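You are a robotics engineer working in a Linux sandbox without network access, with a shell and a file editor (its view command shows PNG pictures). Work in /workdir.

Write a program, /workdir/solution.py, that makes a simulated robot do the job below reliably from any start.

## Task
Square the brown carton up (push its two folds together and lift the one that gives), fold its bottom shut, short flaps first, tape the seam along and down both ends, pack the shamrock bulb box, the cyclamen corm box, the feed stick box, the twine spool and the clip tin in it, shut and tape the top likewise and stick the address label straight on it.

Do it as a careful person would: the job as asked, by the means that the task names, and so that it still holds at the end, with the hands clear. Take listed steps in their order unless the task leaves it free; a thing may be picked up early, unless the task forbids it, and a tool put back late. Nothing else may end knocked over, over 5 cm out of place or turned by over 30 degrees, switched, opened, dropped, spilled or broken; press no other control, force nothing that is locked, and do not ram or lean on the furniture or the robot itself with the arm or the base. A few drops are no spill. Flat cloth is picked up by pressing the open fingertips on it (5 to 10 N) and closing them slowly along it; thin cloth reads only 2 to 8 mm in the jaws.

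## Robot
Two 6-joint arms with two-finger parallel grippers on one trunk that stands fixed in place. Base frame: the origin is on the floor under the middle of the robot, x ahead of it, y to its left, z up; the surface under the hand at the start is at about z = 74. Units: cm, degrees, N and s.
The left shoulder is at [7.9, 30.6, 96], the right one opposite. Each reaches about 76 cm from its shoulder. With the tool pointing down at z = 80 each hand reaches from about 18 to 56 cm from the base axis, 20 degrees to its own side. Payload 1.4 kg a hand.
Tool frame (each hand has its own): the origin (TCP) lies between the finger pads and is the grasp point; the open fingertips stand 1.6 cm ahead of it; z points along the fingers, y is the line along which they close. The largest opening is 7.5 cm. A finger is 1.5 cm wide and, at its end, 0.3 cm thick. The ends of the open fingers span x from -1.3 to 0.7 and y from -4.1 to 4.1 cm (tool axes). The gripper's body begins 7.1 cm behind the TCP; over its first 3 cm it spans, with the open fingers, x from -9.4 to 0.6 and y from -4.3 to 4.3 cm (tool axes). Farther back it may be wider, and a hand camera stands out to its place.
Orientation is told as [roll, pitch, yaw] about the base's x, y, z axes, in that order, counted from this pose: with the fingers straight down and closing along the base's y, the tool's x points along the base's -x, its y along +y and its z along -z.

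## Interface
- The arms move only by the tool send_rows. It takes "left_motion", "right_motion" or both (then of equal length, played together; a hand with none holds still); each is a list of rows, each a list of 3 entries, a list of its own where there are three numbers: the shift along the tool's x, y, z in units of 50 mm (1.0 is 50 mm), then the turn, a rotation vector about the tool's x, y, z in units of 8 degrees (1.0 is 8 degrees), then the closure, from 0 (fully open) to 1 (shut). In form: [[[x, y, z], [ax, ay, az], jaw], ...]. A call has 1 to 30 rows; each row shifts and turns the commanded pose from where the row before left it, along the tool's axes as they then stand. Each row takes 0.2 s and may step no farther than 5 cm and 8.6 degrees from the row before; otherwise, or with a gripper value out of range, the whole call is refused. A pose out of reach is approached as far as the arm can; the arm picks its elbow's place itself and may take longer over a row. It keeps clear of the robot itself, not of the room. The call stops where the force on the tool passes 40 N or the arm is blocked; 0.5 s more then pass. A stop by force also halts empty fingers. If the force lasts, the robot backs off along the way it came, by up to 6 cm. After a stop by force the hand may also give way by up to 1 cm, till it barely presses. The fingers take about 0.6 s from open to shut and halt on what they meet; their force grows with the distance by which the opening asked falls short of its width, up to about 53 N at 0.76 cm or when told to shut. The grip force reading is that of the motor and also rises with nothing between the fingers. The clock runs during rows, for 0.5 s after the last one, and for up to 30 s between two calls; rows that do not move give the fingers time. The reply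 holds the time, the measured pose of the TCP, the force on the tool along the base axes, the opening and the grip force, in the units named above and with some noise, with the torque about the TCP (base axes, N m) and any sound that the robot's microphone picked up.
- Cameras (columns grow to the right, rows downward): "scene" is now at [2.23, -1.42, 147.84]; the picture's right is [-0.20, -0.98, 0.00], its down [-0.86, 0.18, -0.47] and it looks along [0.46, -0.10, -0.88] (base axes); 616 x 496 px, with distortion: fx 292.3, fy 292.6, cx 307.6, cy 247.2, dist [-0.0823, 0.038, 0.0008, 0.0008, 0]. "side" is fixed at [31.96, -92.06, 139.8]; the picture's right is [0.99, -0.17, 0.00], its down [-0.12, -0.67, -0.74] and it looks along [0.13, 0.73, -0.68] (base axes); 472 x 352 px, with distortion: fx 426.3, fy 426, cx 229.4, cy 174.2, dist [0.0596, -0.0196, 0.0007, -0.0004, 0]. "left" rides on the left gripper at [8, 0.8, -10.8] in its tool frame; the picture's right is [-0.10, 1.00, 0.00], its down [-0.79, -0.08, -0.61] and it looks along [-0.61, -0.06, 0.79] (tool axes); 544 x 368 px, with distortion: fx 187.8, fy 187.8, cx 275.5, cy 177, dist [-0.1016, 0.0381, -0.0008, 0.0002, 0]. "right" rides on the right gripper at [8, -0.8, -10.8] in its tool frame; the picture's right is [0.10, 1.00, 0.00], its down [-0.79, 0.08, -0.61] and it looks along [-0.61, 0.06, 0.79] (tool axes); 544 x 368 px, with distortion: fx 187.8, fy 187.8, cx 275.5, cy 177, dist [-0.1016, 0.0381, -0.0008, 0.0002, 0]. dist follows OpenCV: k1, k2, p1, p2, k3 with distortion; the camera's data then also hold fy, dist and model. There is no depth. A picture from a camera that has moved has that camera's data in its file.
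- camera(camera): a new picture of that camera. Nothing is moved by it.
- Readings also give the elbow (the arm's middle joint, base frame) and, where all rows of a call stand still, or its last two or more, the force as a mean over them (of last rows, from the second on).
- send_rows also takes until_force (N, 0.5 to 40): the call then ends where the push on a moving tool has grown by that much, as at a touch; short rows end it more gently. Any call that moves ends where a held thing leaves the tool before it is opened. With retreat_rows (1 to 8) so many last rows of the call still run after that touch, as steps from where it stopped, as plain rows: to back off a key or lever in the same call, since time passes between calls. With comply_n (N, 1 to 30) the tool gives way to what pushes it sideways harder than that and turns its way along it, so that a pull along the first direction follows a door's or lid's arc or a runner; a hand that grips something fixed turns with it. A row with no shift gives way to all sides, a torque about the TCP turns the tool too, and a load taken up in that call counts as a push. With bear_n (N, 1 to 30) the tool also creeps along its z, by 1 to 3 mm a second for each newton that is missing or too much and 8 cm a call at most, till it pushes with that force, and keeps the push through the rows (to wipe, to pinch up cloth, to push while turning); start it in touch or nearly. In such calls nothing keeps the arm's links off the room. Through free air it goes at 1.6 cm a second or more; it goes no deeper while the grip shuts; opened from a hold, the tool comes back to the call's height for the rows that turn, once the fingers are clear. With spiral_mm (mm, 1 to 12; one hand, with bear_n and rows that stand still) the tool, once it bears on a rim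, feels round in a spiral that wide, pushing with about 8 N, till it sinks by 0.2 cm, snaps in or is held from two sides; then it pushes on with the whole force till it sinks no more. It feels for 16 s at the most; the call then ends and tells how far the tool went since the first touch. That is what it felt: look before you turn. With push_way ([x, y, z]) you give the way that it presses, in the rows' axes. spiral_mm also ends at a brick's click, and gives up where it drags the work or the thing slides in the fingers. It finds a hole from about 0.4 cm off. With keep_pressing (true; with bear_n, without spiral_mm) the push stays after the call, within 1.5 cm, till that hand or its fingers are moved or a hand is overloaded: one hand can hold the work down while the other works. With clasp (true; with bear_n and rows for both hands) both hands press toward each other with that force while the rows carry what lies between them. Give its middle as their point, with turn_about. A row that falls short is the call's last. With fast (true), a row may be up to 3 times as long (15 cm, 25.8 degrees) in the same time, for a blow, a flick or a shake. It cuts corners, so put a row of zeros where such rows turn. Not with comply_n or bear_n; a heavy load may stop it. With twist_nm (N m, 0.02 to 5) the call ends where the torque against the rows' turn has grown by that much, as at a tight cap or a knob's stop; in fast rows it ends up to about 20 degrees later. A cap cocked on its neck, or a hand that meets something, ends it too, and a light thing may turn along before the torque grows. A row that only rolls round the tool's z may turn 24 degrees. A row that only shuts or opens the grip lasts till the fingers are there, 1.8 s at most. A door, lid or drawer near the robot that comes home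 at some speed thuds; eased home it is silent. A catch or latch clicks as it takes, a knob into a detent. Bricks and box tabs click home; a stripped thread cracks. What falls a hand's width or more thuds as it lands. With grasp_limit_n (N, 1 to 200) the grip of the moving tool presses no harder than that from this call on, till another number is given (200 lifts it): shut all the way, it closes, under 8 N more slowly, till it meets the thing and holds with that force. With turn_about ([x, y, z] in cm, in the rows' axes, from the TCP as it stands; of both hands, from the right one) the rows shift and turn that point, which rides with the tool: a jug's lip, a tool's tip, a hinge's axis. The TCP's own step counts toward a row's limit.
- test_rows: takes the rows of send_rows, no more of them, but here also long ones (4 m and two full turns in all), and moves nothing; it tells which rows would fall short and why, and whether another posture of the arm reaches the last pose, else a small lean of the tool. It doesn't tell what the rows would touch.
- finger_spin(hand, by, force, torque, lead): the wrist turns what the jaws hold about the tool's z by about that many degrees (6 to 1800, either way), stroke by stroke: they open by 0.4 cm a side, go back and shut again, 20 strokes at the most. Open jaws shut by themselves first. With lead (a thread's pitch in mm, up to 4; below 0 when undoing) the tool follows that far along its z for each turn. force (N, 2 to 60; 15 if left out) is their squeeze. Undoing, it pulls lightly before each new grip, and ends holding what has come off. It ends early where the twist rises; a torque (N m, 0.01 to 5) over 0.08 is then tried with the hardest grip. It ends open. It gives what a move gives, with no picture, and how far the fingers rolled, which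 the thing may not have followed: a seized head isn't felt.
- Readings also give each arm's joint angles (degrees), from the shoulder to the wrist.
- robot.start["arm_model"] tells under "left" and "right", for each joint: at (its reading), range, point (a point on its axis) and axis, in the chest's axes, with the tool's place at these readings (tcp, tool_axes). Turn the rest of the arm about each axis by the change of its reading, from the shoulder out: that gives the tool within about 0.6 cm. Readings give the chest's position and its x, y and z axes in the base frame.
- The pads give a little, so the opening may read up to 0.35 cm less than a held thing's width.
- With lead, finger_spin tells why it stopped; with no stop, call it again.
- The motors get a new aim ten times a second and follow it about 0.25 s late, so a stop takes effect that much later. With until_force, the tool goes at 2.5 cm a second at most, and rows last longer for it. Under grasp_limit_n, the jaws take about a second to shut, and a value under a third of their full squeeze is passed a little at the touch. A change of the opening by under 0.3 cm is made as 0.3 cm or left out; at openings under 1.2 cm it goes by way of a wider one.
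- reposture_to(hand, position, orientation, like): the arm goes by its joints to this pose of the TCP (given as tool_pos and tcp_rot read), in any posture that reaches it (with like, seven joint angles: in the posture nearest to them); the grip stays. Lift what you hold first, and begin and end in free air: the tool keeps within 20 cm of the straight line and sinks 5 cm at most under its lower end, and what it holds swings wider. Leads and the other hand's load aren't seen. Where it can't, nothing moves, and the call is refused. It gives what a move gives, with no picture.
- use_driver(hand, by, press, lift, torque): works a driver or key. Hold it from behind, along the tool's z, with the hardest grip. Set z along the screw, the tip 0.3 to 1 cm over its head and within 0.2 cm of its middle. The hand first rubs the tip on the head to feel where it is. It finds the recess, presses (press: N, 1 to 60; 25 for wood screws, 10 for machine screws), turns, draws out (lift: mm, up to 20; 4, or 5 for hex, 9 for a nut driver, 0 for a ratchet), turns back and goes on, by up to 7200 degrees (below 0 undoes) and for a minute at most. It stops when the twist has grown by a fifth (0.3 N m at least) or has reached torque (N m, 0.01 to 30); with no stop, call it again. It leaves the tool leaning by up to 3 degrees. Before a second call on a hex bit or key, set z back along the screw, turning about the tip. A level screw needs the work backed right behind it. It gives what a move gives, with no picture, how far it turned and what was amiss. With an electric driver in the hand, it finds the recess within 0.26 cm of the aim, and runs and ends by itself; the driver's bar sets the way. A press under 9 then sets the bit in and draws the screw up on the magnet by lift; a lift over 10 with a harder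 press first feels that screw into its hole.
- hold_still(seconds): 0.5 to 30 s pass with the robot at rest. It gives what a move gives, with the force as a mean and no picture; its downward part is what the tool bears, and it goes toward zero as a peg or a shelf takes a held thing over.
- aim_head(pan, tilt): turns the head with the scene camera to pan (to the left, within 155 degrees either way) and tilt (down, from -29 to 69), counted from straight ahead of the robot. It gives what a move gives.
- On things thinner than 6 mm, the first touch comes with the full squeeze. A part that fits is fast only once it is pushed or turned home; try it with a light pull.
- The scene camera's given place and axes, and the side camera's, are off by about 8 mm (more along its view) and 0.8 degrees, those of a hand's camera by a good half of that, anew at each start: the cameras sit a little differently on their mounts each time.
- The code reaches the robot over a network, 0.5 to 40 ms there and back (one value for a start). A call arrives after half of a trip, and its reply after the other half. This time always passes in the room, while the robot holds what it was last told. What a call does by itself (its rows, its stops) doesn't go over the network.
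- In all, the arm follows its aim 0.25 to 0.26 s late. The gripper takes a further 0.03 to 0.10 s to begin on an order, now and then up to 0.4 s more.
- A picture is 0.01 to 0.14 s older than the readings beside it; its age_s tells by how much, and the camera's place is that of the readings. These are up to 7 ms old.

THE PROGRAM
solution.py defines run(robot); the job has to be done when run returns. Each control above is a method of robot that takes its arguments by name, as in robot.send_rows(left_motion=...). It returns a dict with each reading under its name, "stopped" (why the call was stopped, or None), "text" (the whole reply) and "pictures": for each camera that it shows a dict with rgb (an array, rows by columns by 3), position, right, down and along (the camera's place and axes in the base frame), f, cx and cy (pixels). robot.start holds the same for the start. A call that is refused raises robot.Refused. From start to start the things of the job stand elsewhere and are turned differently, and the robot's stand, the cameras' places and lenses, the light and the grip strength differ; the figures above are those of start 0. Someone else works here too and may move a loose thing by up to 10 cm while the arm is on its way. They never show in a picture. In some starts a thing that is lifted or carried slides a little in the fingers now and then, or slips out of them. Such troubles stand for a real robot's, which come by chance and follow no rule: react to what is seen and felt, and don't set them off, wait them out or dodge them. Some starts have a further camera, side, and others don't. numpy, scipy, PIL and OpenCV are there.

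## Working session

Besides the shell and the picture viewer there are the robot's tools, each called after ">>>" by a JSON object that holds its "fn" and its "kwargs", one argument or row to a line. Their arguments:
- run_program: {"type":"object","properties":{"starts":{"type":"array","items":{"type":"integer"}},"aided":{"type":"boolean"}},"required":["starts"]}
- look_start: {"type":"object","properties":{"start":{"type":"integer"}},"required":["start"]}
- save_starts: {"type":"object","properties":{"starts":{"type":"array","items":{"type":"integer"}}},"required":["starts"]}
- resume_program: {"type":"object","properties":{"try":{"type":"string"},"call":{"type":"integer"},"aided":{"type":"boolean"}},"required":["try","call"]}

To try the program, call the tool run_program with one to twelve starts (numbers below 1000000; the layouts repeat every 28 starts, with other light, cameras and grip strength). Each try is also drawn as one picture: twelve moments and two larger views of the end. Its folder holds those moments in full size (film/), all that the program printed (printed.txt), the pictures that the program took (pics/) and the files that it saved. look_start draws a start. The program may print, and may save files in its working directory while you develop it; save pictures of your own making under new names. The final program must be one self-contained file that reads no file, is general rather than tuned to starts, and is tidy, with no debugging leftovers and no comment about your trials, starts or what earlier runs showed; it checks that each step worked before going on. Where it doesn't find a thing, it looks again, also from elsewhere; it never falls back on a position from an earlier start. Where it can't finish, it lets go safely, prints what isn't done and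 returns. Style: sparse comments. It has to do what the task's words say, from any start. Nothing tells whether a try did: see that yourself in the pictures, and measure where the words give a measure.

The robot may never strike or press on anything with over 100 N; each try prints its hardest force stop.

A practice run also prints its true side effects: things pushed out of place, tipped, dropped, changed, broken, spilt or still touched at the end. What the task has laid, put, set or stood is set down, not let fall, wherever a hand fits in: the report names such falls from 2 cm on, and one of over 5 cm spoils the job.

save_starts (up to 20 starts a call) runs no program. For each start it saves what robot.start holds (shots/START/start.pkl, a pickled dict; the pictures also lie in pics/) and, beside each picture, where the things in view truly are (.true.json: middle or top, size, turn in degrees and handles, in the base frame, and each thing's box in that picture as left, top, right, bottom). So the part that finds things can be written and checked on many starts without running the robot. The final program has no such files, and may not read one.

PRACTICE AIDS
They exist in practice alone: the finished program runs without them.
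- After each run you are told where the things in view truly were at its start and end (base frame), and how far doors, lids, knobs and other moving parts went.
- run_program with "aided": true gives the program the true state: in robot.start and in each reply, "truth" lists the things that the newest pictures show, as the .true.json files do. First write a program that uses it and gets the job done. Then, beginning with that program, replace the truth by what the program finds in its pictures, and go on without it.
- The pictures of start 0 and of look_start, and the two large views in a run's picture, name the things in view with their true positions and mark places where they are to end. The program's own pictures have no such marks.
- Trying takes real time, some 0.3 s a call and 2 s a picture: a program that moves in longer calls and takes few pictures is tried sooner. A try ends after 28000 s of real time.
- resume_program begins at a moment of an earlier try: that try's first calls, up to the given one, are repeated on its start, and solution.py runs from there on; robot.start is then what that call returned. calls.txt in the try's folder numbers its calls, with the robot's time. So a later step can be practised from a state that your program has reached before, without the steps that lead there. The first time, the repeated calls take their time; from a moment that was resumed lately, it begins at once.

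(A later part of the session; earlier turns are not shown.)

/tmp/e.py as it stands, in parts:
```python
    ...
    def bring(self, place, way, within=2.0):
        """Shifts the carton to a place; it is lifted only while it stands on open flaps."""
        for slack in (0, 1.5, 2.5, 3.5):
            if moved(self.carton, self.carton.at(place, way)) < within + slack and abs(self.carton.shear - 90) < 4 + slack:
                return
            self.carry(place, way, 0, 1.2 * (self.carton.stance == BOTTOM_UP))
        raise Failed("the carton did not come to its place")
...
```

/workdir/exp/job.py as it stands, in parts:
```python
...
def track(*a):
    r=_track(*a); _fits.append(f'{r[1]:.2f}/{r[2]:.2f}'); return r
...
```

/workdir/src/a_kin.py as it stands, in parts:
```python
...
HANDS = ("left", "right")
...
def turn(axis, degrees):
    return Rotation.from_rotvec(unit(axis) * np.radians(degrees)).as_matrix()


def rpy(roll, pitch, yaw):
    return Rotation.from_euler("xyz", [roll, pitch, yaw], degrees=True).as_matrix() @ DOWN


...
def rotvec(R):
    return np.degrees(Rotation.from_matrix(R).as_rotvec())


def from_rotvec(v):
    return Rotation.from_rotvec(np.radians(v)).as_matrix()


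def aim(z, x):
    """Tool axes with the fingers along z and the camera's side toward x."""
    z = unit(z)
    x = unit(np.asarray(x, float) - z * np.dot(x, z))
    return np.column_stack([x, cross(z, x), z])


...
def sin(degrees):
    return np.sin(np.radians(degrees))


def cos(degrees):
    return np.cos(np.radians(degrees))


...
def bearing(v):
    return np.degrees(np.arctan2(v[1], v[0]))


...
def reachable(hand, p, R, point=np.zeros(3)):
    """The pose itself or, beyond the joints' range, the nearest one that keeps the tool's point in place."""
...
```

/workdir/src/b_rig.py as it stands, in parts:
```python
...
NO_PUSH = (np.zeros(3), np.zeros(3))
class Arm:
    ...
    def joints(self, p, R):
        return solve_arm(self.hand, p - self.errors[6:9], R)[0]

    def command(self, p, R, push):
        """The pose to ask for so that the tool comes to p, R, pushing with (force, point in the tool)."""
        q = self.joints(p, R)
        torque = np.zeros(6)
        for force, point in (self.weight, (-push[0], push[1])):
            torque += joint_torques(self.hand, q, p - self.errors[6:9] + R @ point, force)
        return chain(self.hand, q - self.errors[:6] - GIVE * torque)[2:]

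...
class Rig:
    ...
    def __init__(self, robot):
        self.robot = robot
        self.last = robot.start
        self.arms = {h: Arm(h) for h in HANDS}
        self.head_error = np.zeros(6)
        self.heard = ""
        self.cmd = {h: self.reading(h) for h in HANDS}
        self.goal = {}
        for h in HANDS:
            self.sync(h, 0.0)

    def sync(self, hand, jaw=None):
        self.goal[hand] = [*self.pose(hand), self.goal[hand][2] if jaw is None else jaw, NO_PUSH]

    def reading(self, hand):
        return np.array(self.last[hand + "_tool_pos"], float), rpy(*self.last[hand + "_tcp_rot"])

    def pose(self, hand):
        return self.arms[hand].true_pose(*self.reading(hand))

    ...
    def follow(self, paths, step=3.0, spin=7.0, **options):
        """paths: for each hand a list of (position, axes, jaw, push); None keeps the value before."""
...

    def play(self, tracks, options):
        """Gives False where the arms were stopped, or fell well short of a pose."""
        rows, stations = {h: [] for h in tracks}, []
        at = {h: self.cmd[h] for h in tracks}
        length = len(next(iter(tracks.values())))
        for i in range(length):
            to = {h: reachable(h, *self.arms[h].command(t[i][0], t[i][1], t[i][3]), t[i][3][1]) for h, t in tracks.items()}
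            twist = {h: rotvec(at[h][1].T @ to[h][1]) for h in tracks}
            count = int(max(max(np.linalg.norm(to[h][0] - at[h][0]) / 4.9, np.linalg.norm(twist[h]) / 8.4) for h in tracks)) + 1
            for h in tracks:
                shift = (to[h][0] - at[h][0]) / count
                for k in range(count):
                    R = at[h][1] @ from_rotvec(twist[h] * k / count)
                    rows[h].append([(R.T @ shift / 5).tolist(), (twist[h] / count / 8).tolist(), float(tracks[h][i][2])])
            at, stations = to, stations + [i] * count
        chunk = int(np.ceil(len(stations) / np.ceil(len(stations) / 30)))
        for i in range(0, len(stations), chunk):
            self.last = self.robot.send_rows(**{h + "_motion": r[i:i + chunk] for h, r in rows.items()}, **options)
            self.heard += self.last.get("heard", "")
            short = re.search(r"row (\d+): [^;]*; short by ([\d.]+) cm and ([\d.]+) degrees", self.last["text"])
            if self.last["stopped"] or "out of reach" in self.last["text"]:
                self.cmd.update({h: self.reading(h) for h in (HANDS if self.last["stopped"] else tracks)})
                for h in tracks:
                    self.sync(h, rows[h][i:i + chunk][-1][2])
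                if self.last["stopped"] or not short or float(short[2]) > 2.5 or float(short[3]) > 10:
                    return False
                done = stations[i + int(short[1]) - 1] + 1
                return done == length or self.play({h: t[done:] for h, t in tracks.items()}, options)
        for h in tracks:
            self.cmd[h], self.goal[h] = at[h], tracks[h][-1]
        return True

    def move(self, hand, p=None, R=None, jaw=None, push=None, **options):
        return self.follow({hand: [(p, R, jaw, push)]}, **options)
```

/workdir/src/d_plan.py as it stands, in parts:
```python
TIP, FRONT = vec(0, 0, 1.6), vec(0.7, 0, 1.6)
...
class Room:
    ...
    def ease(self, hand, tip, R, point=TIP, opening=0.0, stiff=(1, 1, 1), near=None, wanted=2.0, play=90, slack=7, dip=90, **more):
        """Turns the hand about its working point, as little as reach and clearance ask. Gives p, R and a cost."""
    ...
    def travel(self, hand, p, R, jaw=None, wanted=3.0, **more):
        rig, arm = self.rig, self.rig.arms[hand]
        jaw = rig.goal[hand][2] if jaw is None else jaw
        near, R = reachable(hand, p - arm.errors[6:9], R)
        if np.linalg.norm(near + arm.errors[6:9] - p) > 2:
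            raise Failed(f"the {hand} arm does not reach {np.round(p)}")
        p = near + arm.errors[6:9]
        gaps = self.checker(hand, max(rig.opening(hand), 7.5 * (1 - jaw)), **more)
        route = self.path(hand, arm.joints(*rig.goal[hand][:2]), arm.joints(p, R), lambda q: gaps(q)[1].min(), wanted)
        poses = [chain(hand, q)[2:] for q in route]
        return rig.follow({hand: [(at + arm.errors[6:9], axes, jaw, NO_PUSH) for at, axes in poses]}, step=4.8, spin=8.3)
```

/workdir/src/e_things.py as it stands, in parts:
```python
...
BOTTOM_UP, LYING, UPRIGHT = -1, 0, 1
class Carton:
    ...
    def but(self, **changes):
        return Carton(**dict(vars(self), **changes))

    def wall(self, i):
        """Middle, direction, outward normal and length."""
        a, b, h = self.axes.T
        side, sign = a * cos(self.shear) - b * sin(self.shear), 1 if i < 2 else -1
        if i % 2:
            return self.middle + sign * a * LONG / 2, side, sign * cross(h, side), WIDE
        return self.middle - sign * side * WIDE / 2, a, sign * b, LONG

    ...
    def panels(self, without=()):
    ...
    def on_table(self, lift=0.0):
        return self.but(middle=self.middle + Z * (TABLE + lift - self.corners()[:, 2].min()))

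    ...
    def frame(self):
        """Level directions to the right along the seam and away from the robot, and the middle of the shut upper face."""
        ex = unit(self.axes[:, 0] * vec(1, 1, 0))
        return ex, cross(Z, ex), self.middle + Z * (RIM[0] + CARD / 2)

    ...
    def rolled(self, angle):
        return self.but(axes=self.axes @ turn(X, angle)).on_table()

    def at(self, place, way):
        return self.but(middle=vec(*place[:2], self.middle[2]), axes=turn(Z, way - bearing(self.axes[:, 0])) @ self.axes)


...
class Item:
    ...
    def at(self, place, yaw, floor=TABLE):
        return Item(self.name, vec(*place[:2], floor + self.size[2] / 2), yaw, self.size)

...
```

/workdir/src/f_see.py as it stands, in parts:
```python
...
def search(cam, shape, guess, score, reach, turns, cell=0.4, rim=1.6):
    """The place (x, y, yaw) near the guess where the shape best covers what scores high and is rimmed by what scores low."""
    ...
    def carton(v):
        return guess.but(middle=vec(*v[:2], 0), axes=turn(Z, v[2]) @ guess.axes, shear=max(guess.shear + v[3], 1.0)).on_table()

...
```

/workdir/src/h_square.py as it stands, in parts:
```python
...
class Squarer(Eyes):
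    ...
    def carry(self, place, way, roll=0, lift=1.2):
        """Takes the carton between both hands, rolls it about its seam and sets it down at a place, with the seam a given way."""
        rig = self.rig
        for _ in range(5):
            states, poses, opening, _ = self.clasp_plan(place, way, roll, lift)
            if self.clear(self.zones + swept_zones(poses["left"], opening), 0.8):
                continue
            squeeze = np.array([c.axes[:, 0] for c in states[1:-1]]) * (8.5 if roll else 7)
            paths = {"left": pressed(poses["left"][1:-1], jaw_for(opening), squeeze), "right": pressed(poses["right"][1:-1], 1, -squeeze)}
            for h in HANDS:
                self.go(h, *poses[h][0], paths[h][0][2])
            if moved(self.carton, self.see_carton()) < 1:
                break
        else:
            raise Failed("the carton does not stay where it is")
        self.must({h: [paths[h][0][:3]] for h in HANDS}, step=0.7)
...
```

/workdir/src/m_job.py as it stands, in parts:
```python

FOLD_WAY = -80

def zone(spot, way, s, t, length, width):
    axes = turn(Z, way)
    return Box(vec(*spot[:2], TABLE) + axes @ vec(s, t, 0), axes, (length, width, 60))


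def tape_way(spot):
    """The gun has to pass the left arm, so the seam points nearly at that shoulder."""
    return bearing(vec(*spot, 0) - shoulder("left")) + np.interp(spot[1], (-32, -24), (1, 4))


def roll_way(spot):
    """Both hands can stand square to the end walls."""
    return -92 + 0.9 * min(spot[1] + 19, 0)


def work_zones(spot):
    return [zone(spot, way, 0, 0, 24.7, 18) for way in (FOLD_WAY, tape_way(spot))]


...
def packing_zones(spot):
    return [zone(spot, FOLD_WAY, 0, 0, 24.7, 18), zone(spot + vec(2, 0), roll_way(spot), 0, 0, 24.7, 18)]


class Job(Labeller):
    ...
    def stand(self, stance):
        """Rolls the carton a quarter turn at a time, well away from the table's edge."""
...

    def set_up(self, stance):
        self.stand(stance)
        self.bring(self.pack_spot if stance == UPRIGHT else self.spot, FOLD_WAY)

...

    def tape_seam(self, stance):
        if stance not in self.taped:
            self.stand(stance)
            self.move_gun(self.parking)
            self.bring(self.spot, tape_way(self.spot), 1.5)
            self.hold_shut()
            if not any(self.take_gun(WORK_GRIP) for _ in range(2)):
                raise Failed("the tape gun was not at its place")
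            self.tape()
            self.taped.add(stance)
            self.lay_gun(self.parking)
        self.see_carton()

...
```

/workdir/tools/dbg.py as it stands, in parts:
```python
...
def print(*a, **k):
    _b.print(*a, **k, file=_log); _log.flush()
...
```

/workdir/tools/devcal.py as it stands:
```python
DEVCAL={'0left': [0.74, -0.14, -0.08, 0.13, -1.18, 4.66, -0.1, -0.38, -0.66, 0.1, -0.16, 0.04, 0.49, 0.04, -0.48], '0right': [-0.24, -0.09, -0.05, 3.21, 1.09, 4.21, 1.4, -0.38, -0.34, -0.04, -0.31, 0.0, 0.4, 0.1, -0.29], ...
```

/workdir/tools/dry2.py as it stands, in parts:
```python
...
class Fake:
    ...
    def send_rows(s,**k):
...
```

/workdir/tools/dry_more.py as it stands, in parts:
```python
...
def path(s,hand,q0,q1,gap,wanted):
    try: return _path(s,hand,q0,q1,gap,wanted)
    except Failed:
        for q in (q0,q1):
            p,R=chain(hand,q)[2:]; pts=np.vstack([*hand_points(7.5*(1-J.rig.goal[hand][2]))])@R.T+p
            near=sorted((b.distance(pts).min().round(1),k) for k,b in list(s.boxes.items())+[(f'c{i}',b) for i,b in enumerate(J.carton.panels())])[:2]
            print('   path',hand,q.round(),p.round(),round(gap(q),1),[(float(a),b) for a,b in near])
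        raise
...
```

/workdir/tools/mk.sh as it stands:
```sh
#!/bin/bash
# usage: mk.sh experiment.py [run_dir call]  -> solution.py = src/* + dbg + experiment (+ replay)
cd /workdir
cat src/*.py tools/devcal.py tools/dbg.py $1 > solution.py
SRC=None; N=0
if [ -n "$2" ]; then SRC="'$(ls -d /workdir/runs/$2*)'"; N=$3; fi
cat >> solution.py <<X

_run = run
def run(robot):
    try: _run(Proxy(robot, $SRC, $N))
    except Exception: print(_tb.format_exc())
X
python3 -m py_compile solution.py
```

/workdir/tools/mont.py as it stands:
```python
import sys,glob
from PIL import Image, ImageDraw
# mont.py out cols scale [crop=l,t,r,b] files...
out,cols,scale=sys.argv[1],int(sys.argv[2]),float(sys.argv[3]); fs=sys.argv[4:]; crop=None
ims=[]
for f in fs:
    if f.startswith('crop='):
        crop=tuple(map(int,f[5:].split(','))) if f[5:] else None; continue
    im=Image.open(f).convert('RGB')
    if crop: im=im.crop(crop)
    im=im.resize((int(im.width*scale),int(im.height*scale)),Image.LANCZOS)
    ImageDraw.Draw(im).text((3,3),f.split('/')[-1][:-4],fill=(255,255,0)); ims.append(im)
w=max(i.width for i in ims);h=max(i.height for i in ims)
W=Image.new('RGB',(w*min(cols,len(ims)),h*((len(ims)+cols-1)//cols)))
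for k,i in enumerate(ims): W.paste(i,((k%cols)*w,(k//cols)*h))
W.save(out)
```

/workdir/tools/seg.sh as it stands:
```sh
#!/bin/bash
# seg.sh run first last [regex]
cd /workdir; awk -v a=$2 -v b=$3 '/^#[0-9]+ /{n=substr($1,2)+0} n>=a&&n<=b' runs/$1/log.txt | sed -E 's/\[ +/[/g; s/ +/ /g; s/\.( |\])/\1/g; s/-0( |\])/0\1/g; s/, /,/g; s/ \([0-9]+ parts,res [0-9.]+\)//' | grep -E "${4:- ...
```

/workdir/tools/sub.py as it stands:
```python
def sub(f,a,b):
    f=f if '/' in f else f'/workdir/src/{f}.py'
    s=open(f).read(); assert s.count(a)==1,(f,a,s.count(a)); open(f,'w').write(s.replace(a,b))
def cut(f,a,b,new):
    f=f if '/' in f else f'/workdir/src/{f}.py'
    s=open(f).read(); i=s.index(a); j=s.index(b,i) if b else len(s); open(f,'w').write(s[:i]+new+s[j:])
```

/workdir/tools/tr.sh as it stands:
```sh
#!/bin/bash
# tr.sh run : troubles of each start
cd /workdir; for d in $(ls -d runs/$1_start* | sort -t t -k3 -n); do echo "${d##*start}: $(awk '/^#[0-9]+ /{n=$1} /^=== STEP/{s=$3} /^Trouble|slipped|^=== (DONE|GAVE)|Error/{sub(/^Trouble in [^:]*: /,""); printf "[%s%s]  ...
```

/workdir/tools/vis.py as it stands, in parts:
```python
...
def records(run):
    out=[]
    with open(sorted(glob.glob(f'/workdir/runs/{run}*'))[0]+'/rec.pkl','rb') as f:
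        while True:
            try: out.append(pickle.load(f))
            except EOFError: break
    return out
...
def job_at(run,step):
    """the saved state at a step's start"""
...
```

View /workdir/v/a.png

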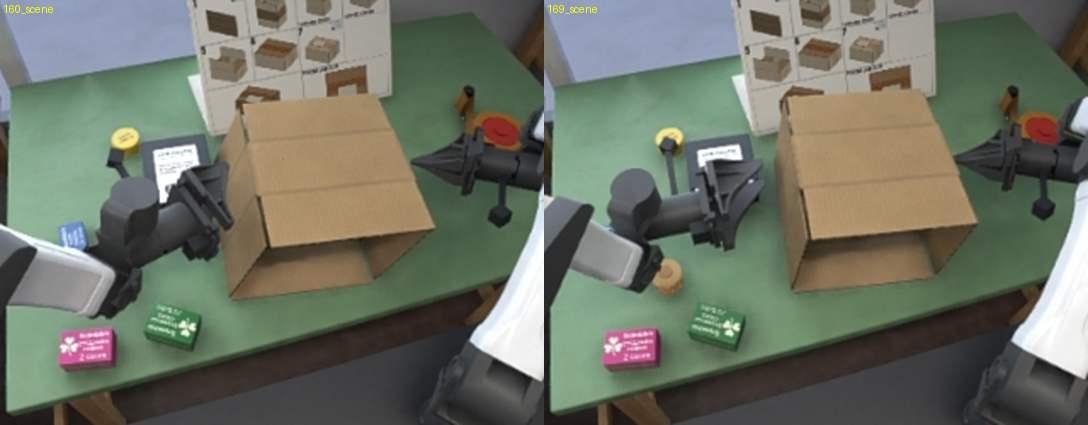

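```bash
cd /workdir && cat tools/trace.py; grep -n "^def \|^class " tools/vis.py; cat > tools/ax.py <<'E'
"""ax.py run first last : measured hand axes"""
import sys
exec(open('/workdir/tools/vis.py').read())
run=sys.argv[1]; R=records(run)
for n in range(int(sys.argv[2]),int(sys.argv[3])+1):
    r=R[n][2]
    if R[n][0]=='camera': continue
    t=f'#{n}'
    for h in HANDS:
        A=rpy(*r[h+'_tcp_rot']); t+=f" | {h[0]} {np.round(r[h+'_tool_pos'],1)} z {bearing(A[:,2]):.0f} dip {np.degrees(np.arcsin(-A[2,2])):.0f} y {bearing(A[:,1]):.0f}/{np.degrees(np.arcsin(A[2,1])):.0f}"
    print(t)
E
python3 tools/ax.py 104_start20 156 162;  python3 tools/ax.py 104_start8 498 502; ls runs/104_start20/pics | awk -F_ '$1>=178 && $1<=200' | grep png
```

```text
exec(open('/workdir/tools/vis.py').read())
# trace.py run name first last : a thing's true place whenever it changed
rs=records(sys.argv[1]); last=None
for i in range(int(sys.argv[3]),min(len(rs),int(sys.argv[4]))):
    t=[t for t in rs[i][2].get('truth',[]) if sys.argv[2] in t['name']]
    if t:
        t=t[0]; v=(t.get('centre'),t.get('yaw'),t.get('tilt'),t.get('now'))
        if v!=last: print(i,*[x for x in v if x is not None],end='; ')
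        last=v
print()
6:def load(f):
8:def tri(obs):
14:def ortho(c,o,ex,ey,w,h,res=0.1):
18:def records(run):
25:def cam_of(rec,name=None):
27:def thing(rec,name):
30:def pose_of(rec,h): return np.array(rec[2][h+'_tool_pos']),rpy(*rec[2][h+'_tcp_rot'])
31:def replay(run):
43:def draw(cam,solids,im=None,col=(255,255,0),pts=None):
49:def save(ims,cols,scale=1,f='a'):
53:def calibrated(run):
61:def true_flat(n):
63:def shot(n):
67:def to_seen(n,fl,p):
69:def fit_truth(truth,guess):
83:def state_of(run):
85:def placed(run):
90:def crop(cam,im,p,r=110):
92:def job_at(run,step):
#156 | l [ 46.  -14.9  91.1] z -96 dip 11 y -7/5 | r [ 40.7 -41.7  88.4] z 57 dip 21 y -5/51
#157 | l [ 45.8 -15.2  91.2] z -96 dip 10 y -7/5 | r [ 40.7 -41.5  88.3] z 56 dip 21 y -5/51
#158 | l [ 43.2 -14.9  91.5] z -91 dip 4 y -1/5 | r [ 41.3 -41.7  89.9] z 61 dip 22 y -0/50
#159 | l [ 39.8 -16.   92.8] z -87 dip -1 y 3/6 | r [ 41.7 -40.3  90.1] z 65 dip 24 y 5/48
#160 | l [ 37.7 -15.9  93.2] z -80 dip -3 y 11/5 | r [ 42.  -40.   90.1] z 67 dip 27 y 9/47
#161 | l [ 37.6 -16.   93. ] z -80 dip -5 y 11/6 | r [ 42.1 -40.1  89. ] z 68 dip 27 y 11/47
#162 | l [ 38.2 -15.1  91.5] z -79 dip -3 y 12/4 | r [ 42.6 -41.6  88.4] z 65 dip 28 y 13/50
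#498 | l [ 30.7 -10.1  84.1] z -54 dip 27 y 128/-62 | r [ 47.1 -31.   81.5] z 85 dip 31 y 44/51
#499 | l [31.6 -9.5 84. ] z -53 dip 27 y 128/-63 | r [ 48.5 -29.8  81.8] z 85 dip 31 y 44/51
#500 | l [32.7 -8.7 83.9] z -50 dip 27 y 125/-63 | r [ 50.2 -28.7  81.8] z 86 dip 32 y 45/51
#501 | l [33.7 -8.  83.8] z -48 dip 27 y 125/-63 | r [ 51.9 -27.4  81.9] z 85 dip 32 y 47/51
#502 | l [33.9 -7.9 83.7] z -47 dip 27 y 125/-63 | r [ 52.  -27.4  81.5] z 85 dip 33 y 47/51
181_scene.png
184_scene.png
193_scene.png
196_scene.png
```

```bash
cd /workdir && python3 tools/mont.py v/a.png 2 1.7 crop=170,150,490,400 runs/104_start20/pics/184_scene.png runs/104_start20/pics/193_scene.png; sed -n 83,110p tools/vis.py
```

```text
def state_of(run):
    f=sorted(glob.glob(f'/workdir/runs/{run}*/state*.pkl'),key=lambda f:int(f.split('state')[-1][:-4]))[-1]; return pickle.load(open(f,'rb'))
def placed(run):
    """cameras of a run with the run's own calibration"""
    rig,cams=replay(run); st=state_of(run); rig.head_error=st['rig']['head_error']
    for h in HANDS: rig.arms[h].errors=st['rig']['arms'][h]['errors']
    return rig,[rig.place(c) for c in cams]
def crop(cam,im,p,r=110):
    u,v=cam.project(np.array(p,float)).astype(int); return im[max(v-r,0):v+r,max(u-r,0):u+r]
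def job_at(run,step):
    """the saved state at a step's start"""
    d=sorted(glob.glob(f'/workdir/runs/{run}*'))[0]; K={c.__name__:c for c in (Box,Carton,Item,Arm)}
    def live(o):
        if isinstance(o,dict) and '__kind' in o:
            x=object.__new__(K[o['__kind']]); x.__dict__.update({k:live(v) for k,v in o.items() if k!='__kind'}); return x
        if isinstance(o,dict): return {k:live(v) for k,v in o.items()}
        if type(o) in (list,tuple): return type(o)(live(v) for v in o)
        return o
    s=[x for x in (live(pickle.load(open(f,'rb'))) for f in glob.glob(d+'/state*.pkl')) if x['step']==step][0]
    rs=records(run)
    class FR: start=dict(rs[0][2])
    J=Job(FR()); vars(J).update(s['job']); vars(J.rig).update(s['rig']); vars(J.room).update(s['room']); return J,rs
```

View /workdir/v/a.png

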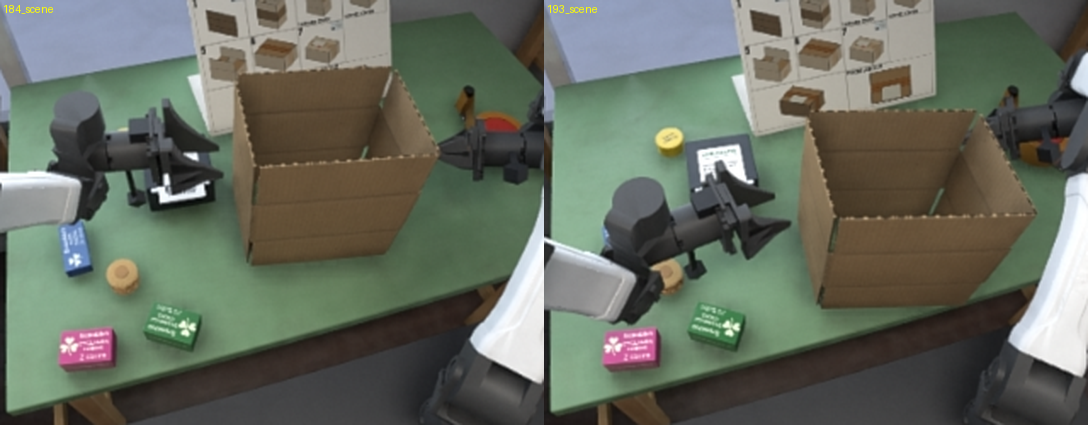

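```bash
cd /workdir && cat src/c_shape.py | sed -n 18,46p; cat > /tmp/t1.py <<'E'
exec(open('/workdir/tools/vis.py').read())
J,rs=job_at('104_start20',2); room=J.room
c0=J.carton.but(shear=90.).rolled(90); c0=c0 if c0.stance==-1 else J.carton.but(shear=90.).rolled(-90)
for spot in ((43.5,-17),(43.5,-24),(41,-28),(44,-28),(47,-28)):
  for way in (-100,-90,-80,-70,-56):
    c=c0.at(spot,way).on_table(1.2); ex,ey,_=c.frame(); tip=c.wall(1)[0]+Z*1.5*0
    out=[]
    for a in (22,10,40,65,90):
        R=aim(-ex, Z*sin(a)-ey*cos(a))@turn(Y,-27)
        p,R2,cost=room.ease('right',tip,R,FRONT,0,(3,.8,1),play=10 if a<30 else 30,dip=10 if a<30 else 90,slack=0,other=(),extra=c.panels())
        q=J.rig.arms['right'].joints(p,R2)
        out.append(f"a{a} c{cost:.0f} off{np.degrees(np.arccos(-R2[:,2]@ex)):.0f} q4={q[3]:.0f},{q[4]:.0f},{q[5]:.0f}")
    print(spot,way,' | '.join(out))
E
python3 /tmp/t1.py
```

```text
    ring = np.radians(np.arange(0, 360, 45))
    for z in (-10.5, -13, -16, -19):
        body.append(np.column_stack([2.9 * np.cos(ring) - HAND_SIDE, 2.9 * np.sin(ring), z + 0 * ring]))
    body.append(edge_points([(-1.5, 0, -12.2), (8, 0, -12.2)]))
    for y in (-1.9, 1.9):
        body.append([(7.3, y, -12), (8.9, y, -10.4), (10.5, y, -12), (8.9, y, -13.6)])
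    return np.vstack(fingers), np.vstack(body)


def arm_balls(hand, q):
    """Middles and radii of balls that cover the arm from the elbow to the wrist."""
    points, axes = chain(hand, q)[:2]
    along = (points[3] - points[2]) / FORE
    crook = points[2] + along * 4.5 + cross(along, axes[2]) * 4.8
    middles = np.vstack([np.linspace(points[1], points[2], 5), np.linspace(crook, points[3], 6), points[4], points[4] + axes[4] * 4.5])
    return middles, vec(4.5, 4.5, 4.5, 4.5, 5.5, 5.3, 4.2, 3.7, 3.5, 3.5, 4, 3.3, 3.3)


class Box:
    def __init__(self, middle, axes, size, name=""):
        self.middle, self.axes, self.half, self.name = np.array(middle, float), axes, np.array(size, float) / 2, name

    def distance(self, points):
        d = np.abs((points - self.middle) @ self.axes) - self.half
        return np.linalg.norm(np.maximum(d, 0), axis=-1) + np.minimum(d.max(-1), 0)

    def corners(self):
        signs = np.array([(i, j, k) for i in (-1, 1) for j in (-1, 1) for k in (-1, 1)])
        return self.middle + (signs * self.half) @ self.axes.T
(43.5, -17) -100 a22 c0 off27 q4=-10,79,48 | a10 c0 off30 q4=-56,80,69 | a40 c0 off27 q4=21,73,42 | a65 c0 off27 q4=47,65,46 | a90 c0 off27 q4=68,58,54
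(43.5, -17) -90 a22 c0 off27 q4=47,80,7 | a10 c0 off22 q4=80,80,-31 | a40 c0 off27 q4=55,72,18 | a65 c0 off27 q4=70,62,31 | a90 c0 off32 q4=80,51,50
(43.5, -17) -80 a22 c0 off29 q4=80,78,-16 | a10 c0 off30 q4=80,80,-27 | a40 c0 off28 q4=80,69,3 | a65 c0 off33 q4=80,56,28 | a90 c0 off47 q4=80,38,52
(43.5, -17) -70 a22 c0 off38 q4=80,78,-14 | a10 c0 off38 q4=80,80,-20 | a40 c0 off37 q4=80,65,6 | a65 c6 off60 q4=62,37,49 | a90 c4 off57 q4=80,30,60
(43.5, -17) -56 a22 c19 off48 q4=83,75,-1 | a10 c20 off49 q4=82,77,-9 | a40 c0 off49 q4=80,60,10 | a65 c2 off54 q4=80,51,-2 | a90 c9 off52 q4=82,44,65
(43.5, -24) -100 a22 c0 off27 q4=57,79,-5 | a10 c0 off23 q4=80,80,-34 | a40 c0 off27 q4=60,71,11 | a65 c0 off27 q4=72,61,27 | a90 c0 off32 q4=80,49,47
(43.5, -24) -90 a22 c0 off30 q4=80,77,-20 | a10 c0 off32 q4=79,80,-30 | a40 c0 off29 q4=80,68,-0 | a65 c0 off33 q4=80,55,25 | a90 c0 off47 q4=80,38,50
(43.5, -24) -80 a22 c1 off38 q4=80,77,-16 | a10 c1 off39 q4=80,78,-20 | a40 c0 off37 q4=80,64,4 | a65 c0 off43 q4=80,49,28 | a90 c3 off59 q4=81,27,54
(43.5, -24) -70 a22 c12 off46 q4=82,74,-7 | a10 c13 off46 q4=82,76,-13 | a40 c0 off46 q4=80,62,-3 | a65 c2 off49 q4=80,53,1 | a90 c7 off55 q4=81,35,67
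(43.5, -24) -56 a22 c54 off56 q4=83,73,-4 | a10 c55 off57 q4=84,75,4 | a40 c1 off57 q4=80,59,2 | a65 c6 off59 q4=82,51,-4 | a90 c22 off59 q4=84,38,63
(41, -28) -100 a22 c0 off29 q4=80,76,-26 | a10 c0 off32 q4=79,80,-37 | a40 c0 off27 q4=79,68,-6 | a65 c0 off29 q4=80,56,19 | a90 c0 off40 q4=80,41,45
(41, -28) -90 a22 c0 off37 q4=80,76,-23 | a10 c0 off37 q4=80,77,-29 | a40 c0 off34 q4=80,64,-2 | a65 c0 off38 q4=80,50,23 | a90 c1 off48 q4=80,37,42
(41, -28) -80 a22 c7 off43 q4=82,73,-11 | a10 c95 off38 q4=86,69,111 | a40 c0 off42 q4=80,61,0 | a65 c6 off60 q4=63,39,39 | a90 c4 off59 q4=81,27,49
(41, -28) -70 a22 c27 off50 q4=84,71,1 | a10 c30 off51 q4=84,74,-11 | a40 c0 off50 q4=80,58,0 | a65 c5 off60 q4=80,31,47 | a90 c11 off54 q4=83,44,-14
(41, -28) -56 a22 c80 off60 q4=85,70,6 | a10 c84 off61 q4=85,71,-7 | a40 c28 off65 q4=83,39,1 | a65 c13 off62 q4=82,38,51 | a90 c41 off66 q4=84,36,0
(44, -28) -100 a22 c0 off27 q4=80,77,-21 | a10 c0 off28 q4=80,80,-32 | a40 c0 off27 q4=76,69,1 | a65 c0 off29 q4=80,58,24 | a90 c0 off41 q4=80,42,50
(44, -28) -90 a22 c0 off36 q4=80,77,-19 | a10 c0 off37 q4=80,80,-26 | a40 c0 off34 q4=80,65,2 | a65 c0 off39 q4=80,51,27 | a90 c1 off47 q4=81,39,48
(44, -28) -80 a22 c6 off43 q4=81,75,-9 | a10 c6 off43 q4=81,77,-16 | a40 c0 off43 q4=80,62,2 | a65 c2 off48 q4=78,51,1 | a90 c4 off49 q4=81,41,57
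(44, -28) -70 a22 c26 off50 q4=83,73,7 | a10 c28 off51 q4=83,76,-16 | a40 c0 off51 q4=80,60,4 | a65 c3 off55 q4=80,48,-9 | a90 c23 off54 q4=84,48,-33
(44, -28) -56 a22 c82 off61 q4=84,72,3 | a10 c84 off61 q4=84,75,4 | a40 c17 off62 q4=83,44,51 | a65 c19 off64 q4=84,38,53 | a90 c73 off66 q4=84,42,-35
(47, -28) -100 a22 c0 off27 q4=73,79,-10 | a10 c0 off26 q4=80,80,-25 | a40 c0 off27 q4=73,71,8 | a65 c0 off29 q4=80,60,28 | a90 c0 off43 q4=80,42,54
(47, -28) -90 a22 c0 off34 q4=80,78,-13 | a10 c0 off35 q4=79,80,-19 | a40 c0 off34 q4=80,67,7 | a65 c0 off40 q4=80,52,32 | a90 c3 off58 q4=80,30,60
(47, -28) -80 a22 c5 off42 q4=81,77,-6 | a10 c5 off43 q4=81,79,-12 | a40 c10 off58 q4=57,46,53 | a65 c1 off47 q4=80,52,23 | a90 c5 off49 q4=81,43,62
(47, -28) -70 a22 c26 off50 q4=83,75,16 | a10 c27 off50 q4=83,77,-29 | a40 c1 off52 q4=80,60,9 | a65 c7 off58 q4=81,39,69 | a90 c13 off54 q4=83,44,69
(47, -28) -56 a22 c96 off61 q4=84,75,-51 | a10 c148 off62 q4=83,83,-107 | a40 c11 off61 q4=82,62,38 | a65 c23 off65 q4=82,53,4 | a90 c54 off64 q4=85,44,58
```

```bash
cd /workdir && python3 - <<'E'
import sys; sys.path.insert(0,'tools')
from sub import *
sub('b_rig','''        self.cmd = {h: self.reading(h) for h in HANDS}
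''','''        self.cmd = {h: self.reading(h) for h in HANDS}
        self.rests = dict.fromkeys(HANDS, np.inf)
''')
sub('b_rig','''    def reading(self, hand):''','''    def settle(self, hand):
        """After a call that was cut short the robot's aim is known only roughly; rests in free air tell it better."""
        if self.arms[hand].weight is NO_PUSH:
            self.rests[hand] += 1
            (p0, R0), (p, R) = self.cmd[hand], self.reading(hand)
            self.cmd[hand] = p0 + (p - p0) / self.rests[hand], R0 @ from_rotvec(rotvec(R0.T @ R) / self.rests[hand])

    def reading(self, hand):''')
cut('b_rig','    def play(','    def move(','''    def play(self, tracks, options):
        """Gives False where the arms were stopped, or fell well short of a pose."""
        rows, stations = {h: [] for h in tracks}, []
        at = {h: self.cmd[h] for h in tracks}
        length = len(next(iter(tracks.values())))
        for i in range(length):
            to = {h: reachable(h, *self.arms[h].command(t[i][0], t[i][1], t[i][3]), t[i][3][1]) for h, t in tracks.items()}
            shift, twist = {h: to[h][0] - at[h][0] for h in tracks}, {h: rotvec(at[h][1].T @ to[h][1]) for h in tracks}
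            count = int(max(max(np.linalg.norm(shift[h]) / 4.9, np.linalg.norm(twist[h]) / 8.4) for h in tracks)) + 1
            for _ in range(count):
                for h, (p, R) in at.items():
                    rows[h].append([(R.T @ shift[h] / count / 5).tolist(), (twist[h] / count / 8).tolist(), float(tracks[h][i][2])])
                at = {h: (p + shift[h] / count, R @ from_rotvec(twist[h] / count)) for h, (p, R) in at.items()}
                stations.append((i, at))
            at = to
        chunk = int(np.ceil(len(stations) / np.ceil(len(stations) / 30)))
        for i in range(0, len(stations), chunk):
            self.last = self.robot.send_rows(**{h + "_motion": r[i:i + chunk] for h, r in rows.items()}, **options)
            self.heard += self.last.get("heard", "")
            if self.last["stopped"] or "out of reach" in self.last["text"]:
                short = re.search(r"row (\\d+): [^;]*; short by ([\\d.]+) cm and ([\\d.]+) degrees", self.last["text"])
                row, far, askew = map(float, short.groups()) if short and not self.last["stopped"] else (1, np.inf, np.inf)
                done, asked = stations[i + int(row) - 1]
                for h in HANDS if self.last["stopped"] else tracks:
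                    p, R = self.reading(h)
                    pressing = h in asked and np.linalg.norm(asked[h][0] - p) > far + 0.7
                    self.cmd[h], self.rests[h] = asked[h] if pressing else (p, R), 0
                for h in tracks:
                    self.sync(h, tracks[h][done][2])
                if far > 2.5 or askew > 10:
                    return False
                return self.play({h: t[done + 1:] for h, t in tracks.items()}, options) if done + 1 < length else self.arrive(tracks)
        self.cmd.update(at)
        return self.arrive(tracks)

    def arrive(self, tracks):
        self.goal.update({h: track[-1] for h, track in tracks.items()})
        return True

''')
sub('b_rig','self.sync(h, tracks[h][done][2])','self.sync(h, rows[h][i:i + chunk][-1][2])')
sub('b_rig','if self.arms[hand].weight is NO_PUSH:','if not self.arms[hand].weight[0].any():')
sub('d_plan','''        return rig.follow({hand: [(at + arm.errors[6:9], axes, jaw, NO_PUSH) for at, axes in poses]}, step=4.8, spin=8.3)''','''        arrived = rig.follow({hand: [(at + arm.errors[6:9], axes, jaw, NO_PUSH) for at, axes in poses]}, step=4.8, spin=8.3)
        if arrived:
            rig.settle(hand)
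        return arrived''')
sub('h_square','(8.5 if roll else 7)','(8.5 if roll else 7 if opening else 13)')
sub('m_job','''def roll_way(spot):''','''def fold_way(spot):
    """The right fingers still stand square enough to the end wall to hold the limp tube."""
    return np.interp(spot[1], (-28, -24, -19), (-93, -85, PACK_WAY))


def roll_way(spot):''')
sub('m_job','FOLD_WAY = -80','PACK_WAY = -80')
sub('m_job','for way in (FOLD_WAY, tape_way(spot))]','for way in (fold_way(spot), tape_way(spot))]')
sub('m_job','zone(spot, FOLD_WAY, 0','zone(spot, PACK_WAY, 0')
cut('m_job','    def set_up(','    def tape_seam(','''    def set_up(self, stance, within=2.0):
        self.stand(stance)
        self.bring(*((self.pack_spot, PACK_WAY) if stance == UPRIGHT else (self.spot, fold_way(self.spot))), within)

    def fold_flaps(self, stance, fold):
        self.set_up(stance, 3.5)
        fold()

''')
E
grep -n FOLD_WAY src/*.py; ls runs/104_start8/state*; sed -i 's/^UPTO=99/UPTO=11/' exp/job.py; tools/mk.sh exp/job.py 104_start8 481; tail -3 runs/104_start8/calls.txt;  sed -n 508,513p runs/104_start8/calls.txt | cut -c1-100
```

```text
runs/104_start8/state0.pkl
runs/104_start8/state174.pkl
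runs/104_start8/state212.pkl
runs/104_start8/state218.pkl
runs/104_start8/state230.pkl
runs/104_start8/state304.pkl
runs/104_start8/state354.pkl
runs/104_start8/state464.pkl
runs/104_start8/state469.pkl
runs/104_start8/state47.pkl
runs/104_start8/state481.pkl
779 1689.4 s send_rows
780 1693.8 s send_rows
781 1697.9 s send_rows
508 1236.2 s camera
509 1238.0 s send_rows
510 1239.5 s send_rows
511 1240.8 s send_rows
512 1241.7 s send_rows
513 1242.6 s send_rows
```

>>> {"fn": "resume_program", "kwargs": {
  "try": "104_start8",
  "call": 481,
  "aided": true
}}

```text
start 8: the program ran to its end; ended at 1360 s after 72 calls; force stops 0; side effects: none; picture: runs/105_start8/film.png
truly, at the start (base frame, cm): brown carton middle [48.2, -15.7, 74.2], turned -67.0 degrees; shamrock bulb box middle [43.4, 31.4, 76.0], turned -11.0 degrees; brown carton inside top [44.1, -17.4, 82.8], turned -67.0 degrees; cyclamen corm box middle [36.6, 17.3, 76.0], turned 165.0 degrees; feed stick box middle [36.3, 4.7, 75.2], turned 81.0 degrees; twine spool middle [50.9, 8.7, 75.9], turned 70.0 degrees; clip tin middle [54.4, 25.6, 75.5], turned -22.0 degrees; address label middle [60.2, 8.6, 81.5], turned -95.0 degrees; brown carton left bottom flap middle [38.6, -15.9, 74.9], turned to 0.0 degrees (shut 90.0, open 0.0); brown carton front bottom flap middle [39.6, -19.3, 74.2], turned to 0.0 degrees (shut 90.0, open 0.0); brown carton left wall middle [46.8, -12.4, 74.9], turned to 2.0 degrees (shut 90.0, open 0.0); brown carton back bottom flap middle [46.2, -35.0, 75.2], turned to 0.0 degrees (shut 90.0, open 0.0); spider plantlet middle [49.8, 68.3, 79.8], turned 90.0 degrees; brown carton left top flap middle [55.1, -8.9, 74.9], turned to 0.0 degrees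 (shut 90.0, open 0.0); brown carton front top flap middle [56.8, -12.0, 74.2], turned to 0.0 degrees (shut 90.0, open 0.0); brown carton right bottom flap middle [47.9, -38.1, 74.5], turned to -0.0 degrees (shut 90.0, open 0.0)
truly, at the end (base frame, cm): brown carton middle [48.0, -14.0, 79.2], turned -50.0 degrees; shamrock bulb box middle [42.7, -26.7, 77.1], turned -43.0 degrees; brown carton inside top [41.3, -19.5, 74.8], turned -50.0 degrees; cyclamen corm box middle [38.5, -13.2, 76.7], turned -53.0 degrees; feed stick box middle [48.8, -20.3, 75.9], turned 131.0 degrees; twine spool middle [33.4, -16.8, 77.1], turned 122.0 degrees; address label middle [60.2, 8.7, 81.5], turned -95.0 degrees; brown carton left top flap middle [36.3, -13.5, 83.9], turned to 90.0 degrees (shut 90.0, open 0.0); brown carton left wall middle [33.5, -10.1, 79.2], turned to 89.8 degrees (shut 90.0, open 0.0); brown carton front top flap middle [44.6, -16.7, 84.3], turned to 90.3 degrees (shut 90.0, open 0.0); red tape gun middle [50.1, -60.9, 76.9], turned -100.0 degrees; brown carton back top flap middle [37.9, -22.3, 84.3], turned to 90.2 degrees (shut 90.0, open 0.0); brown carton left bottom flap middle [36.3, -13.5, 74.5], turned to 89.7 degrees (shut 90.0, open 0.0); brown carton front bottom flap middle [44.6, -16.7, 74.2], turned to 90.0 degrees (shut 90.0, open 0.0); brown carton right top flap middle [46.3, -25.6, 83.9], turned to 90.0 degrees (shut 90.0, open 0.0); brown carton back wall middle [34.6, -25.1, 79.2], turned to 90.2 degrees (shut 90.0, open 0.0)
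truly, parts that move: brown carton left bottom flap turns from 90 (shut) to 0 (open) degrees: 0 at the start, 0 to 129.3 on the way, 89.7 at the end; brown carton front bottom flap turns from 90 (shut) to 0 (open) degrees: 0 at the start, -0.6 to 90.3 on the way, 90 at the end; brown carton left wall turns from 90 (shut) to 0 (open) degrees: 2 at the start, 2 to 135 on the way, 89.8 at the end; brown carton back bottom flap turns from 90 (shut) to 0 (open) degrees: 0 at the start, 0 to 90.3 on the way, 90 at the end; brown carton left top flap turns from 90 (shut) to 0 (open) degrees: 0 at the start, 0 to 124.5 on the way, 90 at the end; brown carton front top flap turns from 90 (shut) to 0 (open) degrees: 0 at the start, -3.1 to 90.3 on the way, 90.3 at the end; brown carton right bottom flap turns from 90 (shut) to 0 (open) degrees: -0 at the start, -0 to 133.7 on the way, 89.7 at the end; brown carton back wall turns from 90 (shut) to 0 (open) degrees: 178 at the start, 45 to 178 on the way, 90.2 at the end
```

```bash
cd /workdir && tools/tr.sh 105; tools/seg.sh 105_start8 481 520 'SEE carry|>>' | head -8; echo; tools/seg.sh 104_start0 325 348 | cut -c1-190
```

```text
8: [10#553] === DONE at call 553 clock 1360 
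#484 SEE carry<bring carton [39 -17.2 79.3] way -79.4 shear 90 fits 0.86/0.00
#493 SEE carry<bring carton [41.2 -18.5 79.3] way -51.7 shear 90 fits 0.83/0.00
#496 SEE carry<bring carton [41.2 -18.5 79.3] way -51.6 shear 90 fits 0.84/0.00
#505 SEE carry<bring carton [41.1 -18.8 79.3] way -49.0 shear 90 fits 0.80/0.00
 >> #513 the left forearm leant on something,up to 6 N

#325 775s stow<pack | r p[38.5 -12.1 97.9] e[-0.1 0 -0.4] a0 F[-3 0 -2] o6.38
#326 SEE pack<attempt carton [38.9 -16.7 79.3] way -79.5 shear 90 fits 0.80/0.00
 carton [39.1 -17.3 79.2] moved[0.2 -0.5 -0.1] turned[0 0 0] shear 89 flaps [[90,90,90,90],[1,0,0,0]]
#327 782s go<rest | r p[24.2 -52.1 103 ] e[0.2 -0.1 0 ] a1 F[3 -2 2] o6.38
#328 789s go<pick | l p[45.9 18.4 84.3] e[-0.2 0.1 0.2] a0 F[-4 2 1] o7.02
#329 SEE shamrock bulb box by left: [46.6 18.1 76 ] y-52 TRUE [46.5,17.8,76.0] y-52.0 t0
#330 791s pick<relay | l p[46.6 18.2 77.5] e[0 0 0.4] a1 F[0 1 2] o7.02
#331 793s pick<relay | l p[46.5 18.2 77.3] e[-0.1 0.1 0.2] a0 F[0 0 0] o4.68
#332 795s pick<relay | l p[46.3 18.2 81.6] e[-0.3 0 -0.5] a0 F[2 0 -2] o4.68
#333 799s go<set_down | l p[34.8 12.6 81.8] e[-0.3 0.1 -0.3] a1 F[1 -1 -1] o4.68
#334 801s set_down<relay | l p[34.9 12.5 77.3] e[-0.2 -0.1 0.5] a1 F[0 0 3] o4.68
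#335 802s release<set_down | l p[34.8 12.6 77.1] e[-0.2 0 0.3] a0 F[0 0 1] o5.88
#336 803s set_down<relay | l p[34.9 12.6 83.9] e[-0.1 0.1 -0.2] a0 F[0 0 0] o5.88
#337 810s go<rest | l p[25.7 45.8 101.8] e[-0.3 -0.2 -0.2] a0 F[-1 0 -1] o5.88
#339 820s go<pick | r p[34 11.5 84.2] e[-0.2 -0.4 0.1] a1 F[0 -2 3] o6.98
#340 SEE shamrock bulb box by right: [34.5 13.4 76 ] y41 TRUE [34.7,12.0,76.0] y-139.0 t0
#341 822s pick<pack | r p[33.6 12.7 77.6] e[-0.1 -0.1 0.5] a1 F[-1 0 0] o6.98
#342 825s pick<pack | r p[33.6 12.6 77.4] e[-0.2 -0.1 0.3] a0 F[0 0 1] o4.72
#343 826s pick<pack | r p[33.4 12.3 81.6] e[-0.3 -0.4 -0.5] a1 F[0 0 -2] o4.72
#344 832s go<stow | r p[40.3 -21.5 99.3] e[0.1 0.1 0 ] a1 F[4 4 2] o4.72
#345 835s stow<pack | r p[41.3 -21.7 82.2] e[-0.4 0.1 -0.1] a1 F[0 -1 0] o4.72
 >> #346 stopped in row 8 (right hand): the arm was blocked (forearm on something outside); the commanded pose is now the measured one the right forearm leant on somethin
#346 837s stow<pack | r p[43.1 -21.3 78.8] e[1.4 0.4 1.3] a4 F[-1 -1 -1] o4.72
Trouble in packing: a move was cut short: stopped in row 8 (right hand): the arm was blocked (forearm on something outside); the commanded pose is now the measured one.
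#347 838s let_go<recover | l p[25.7 45.8 101.9] e[0 0 0] a0 F[0 0 0] o5.88 | r p[43.1 -21.3 78.8] e[0 0 0] a0 F[0 0 0] o4.72
#348 SEE find_carton<let_go carton [38.8 -16.7 79.3] way -79.4 shear 90 fits 0.77/0.00 0.54/0.00 0.60/0.00
 carton [39.1 -17.3 79.3] moved[0.3 -0.5 0 ] turned[0 0 0] shear 89 flaps [[90,90,90,90],[1,0,0,0]]
 >> #349 heard: thud,thud
```

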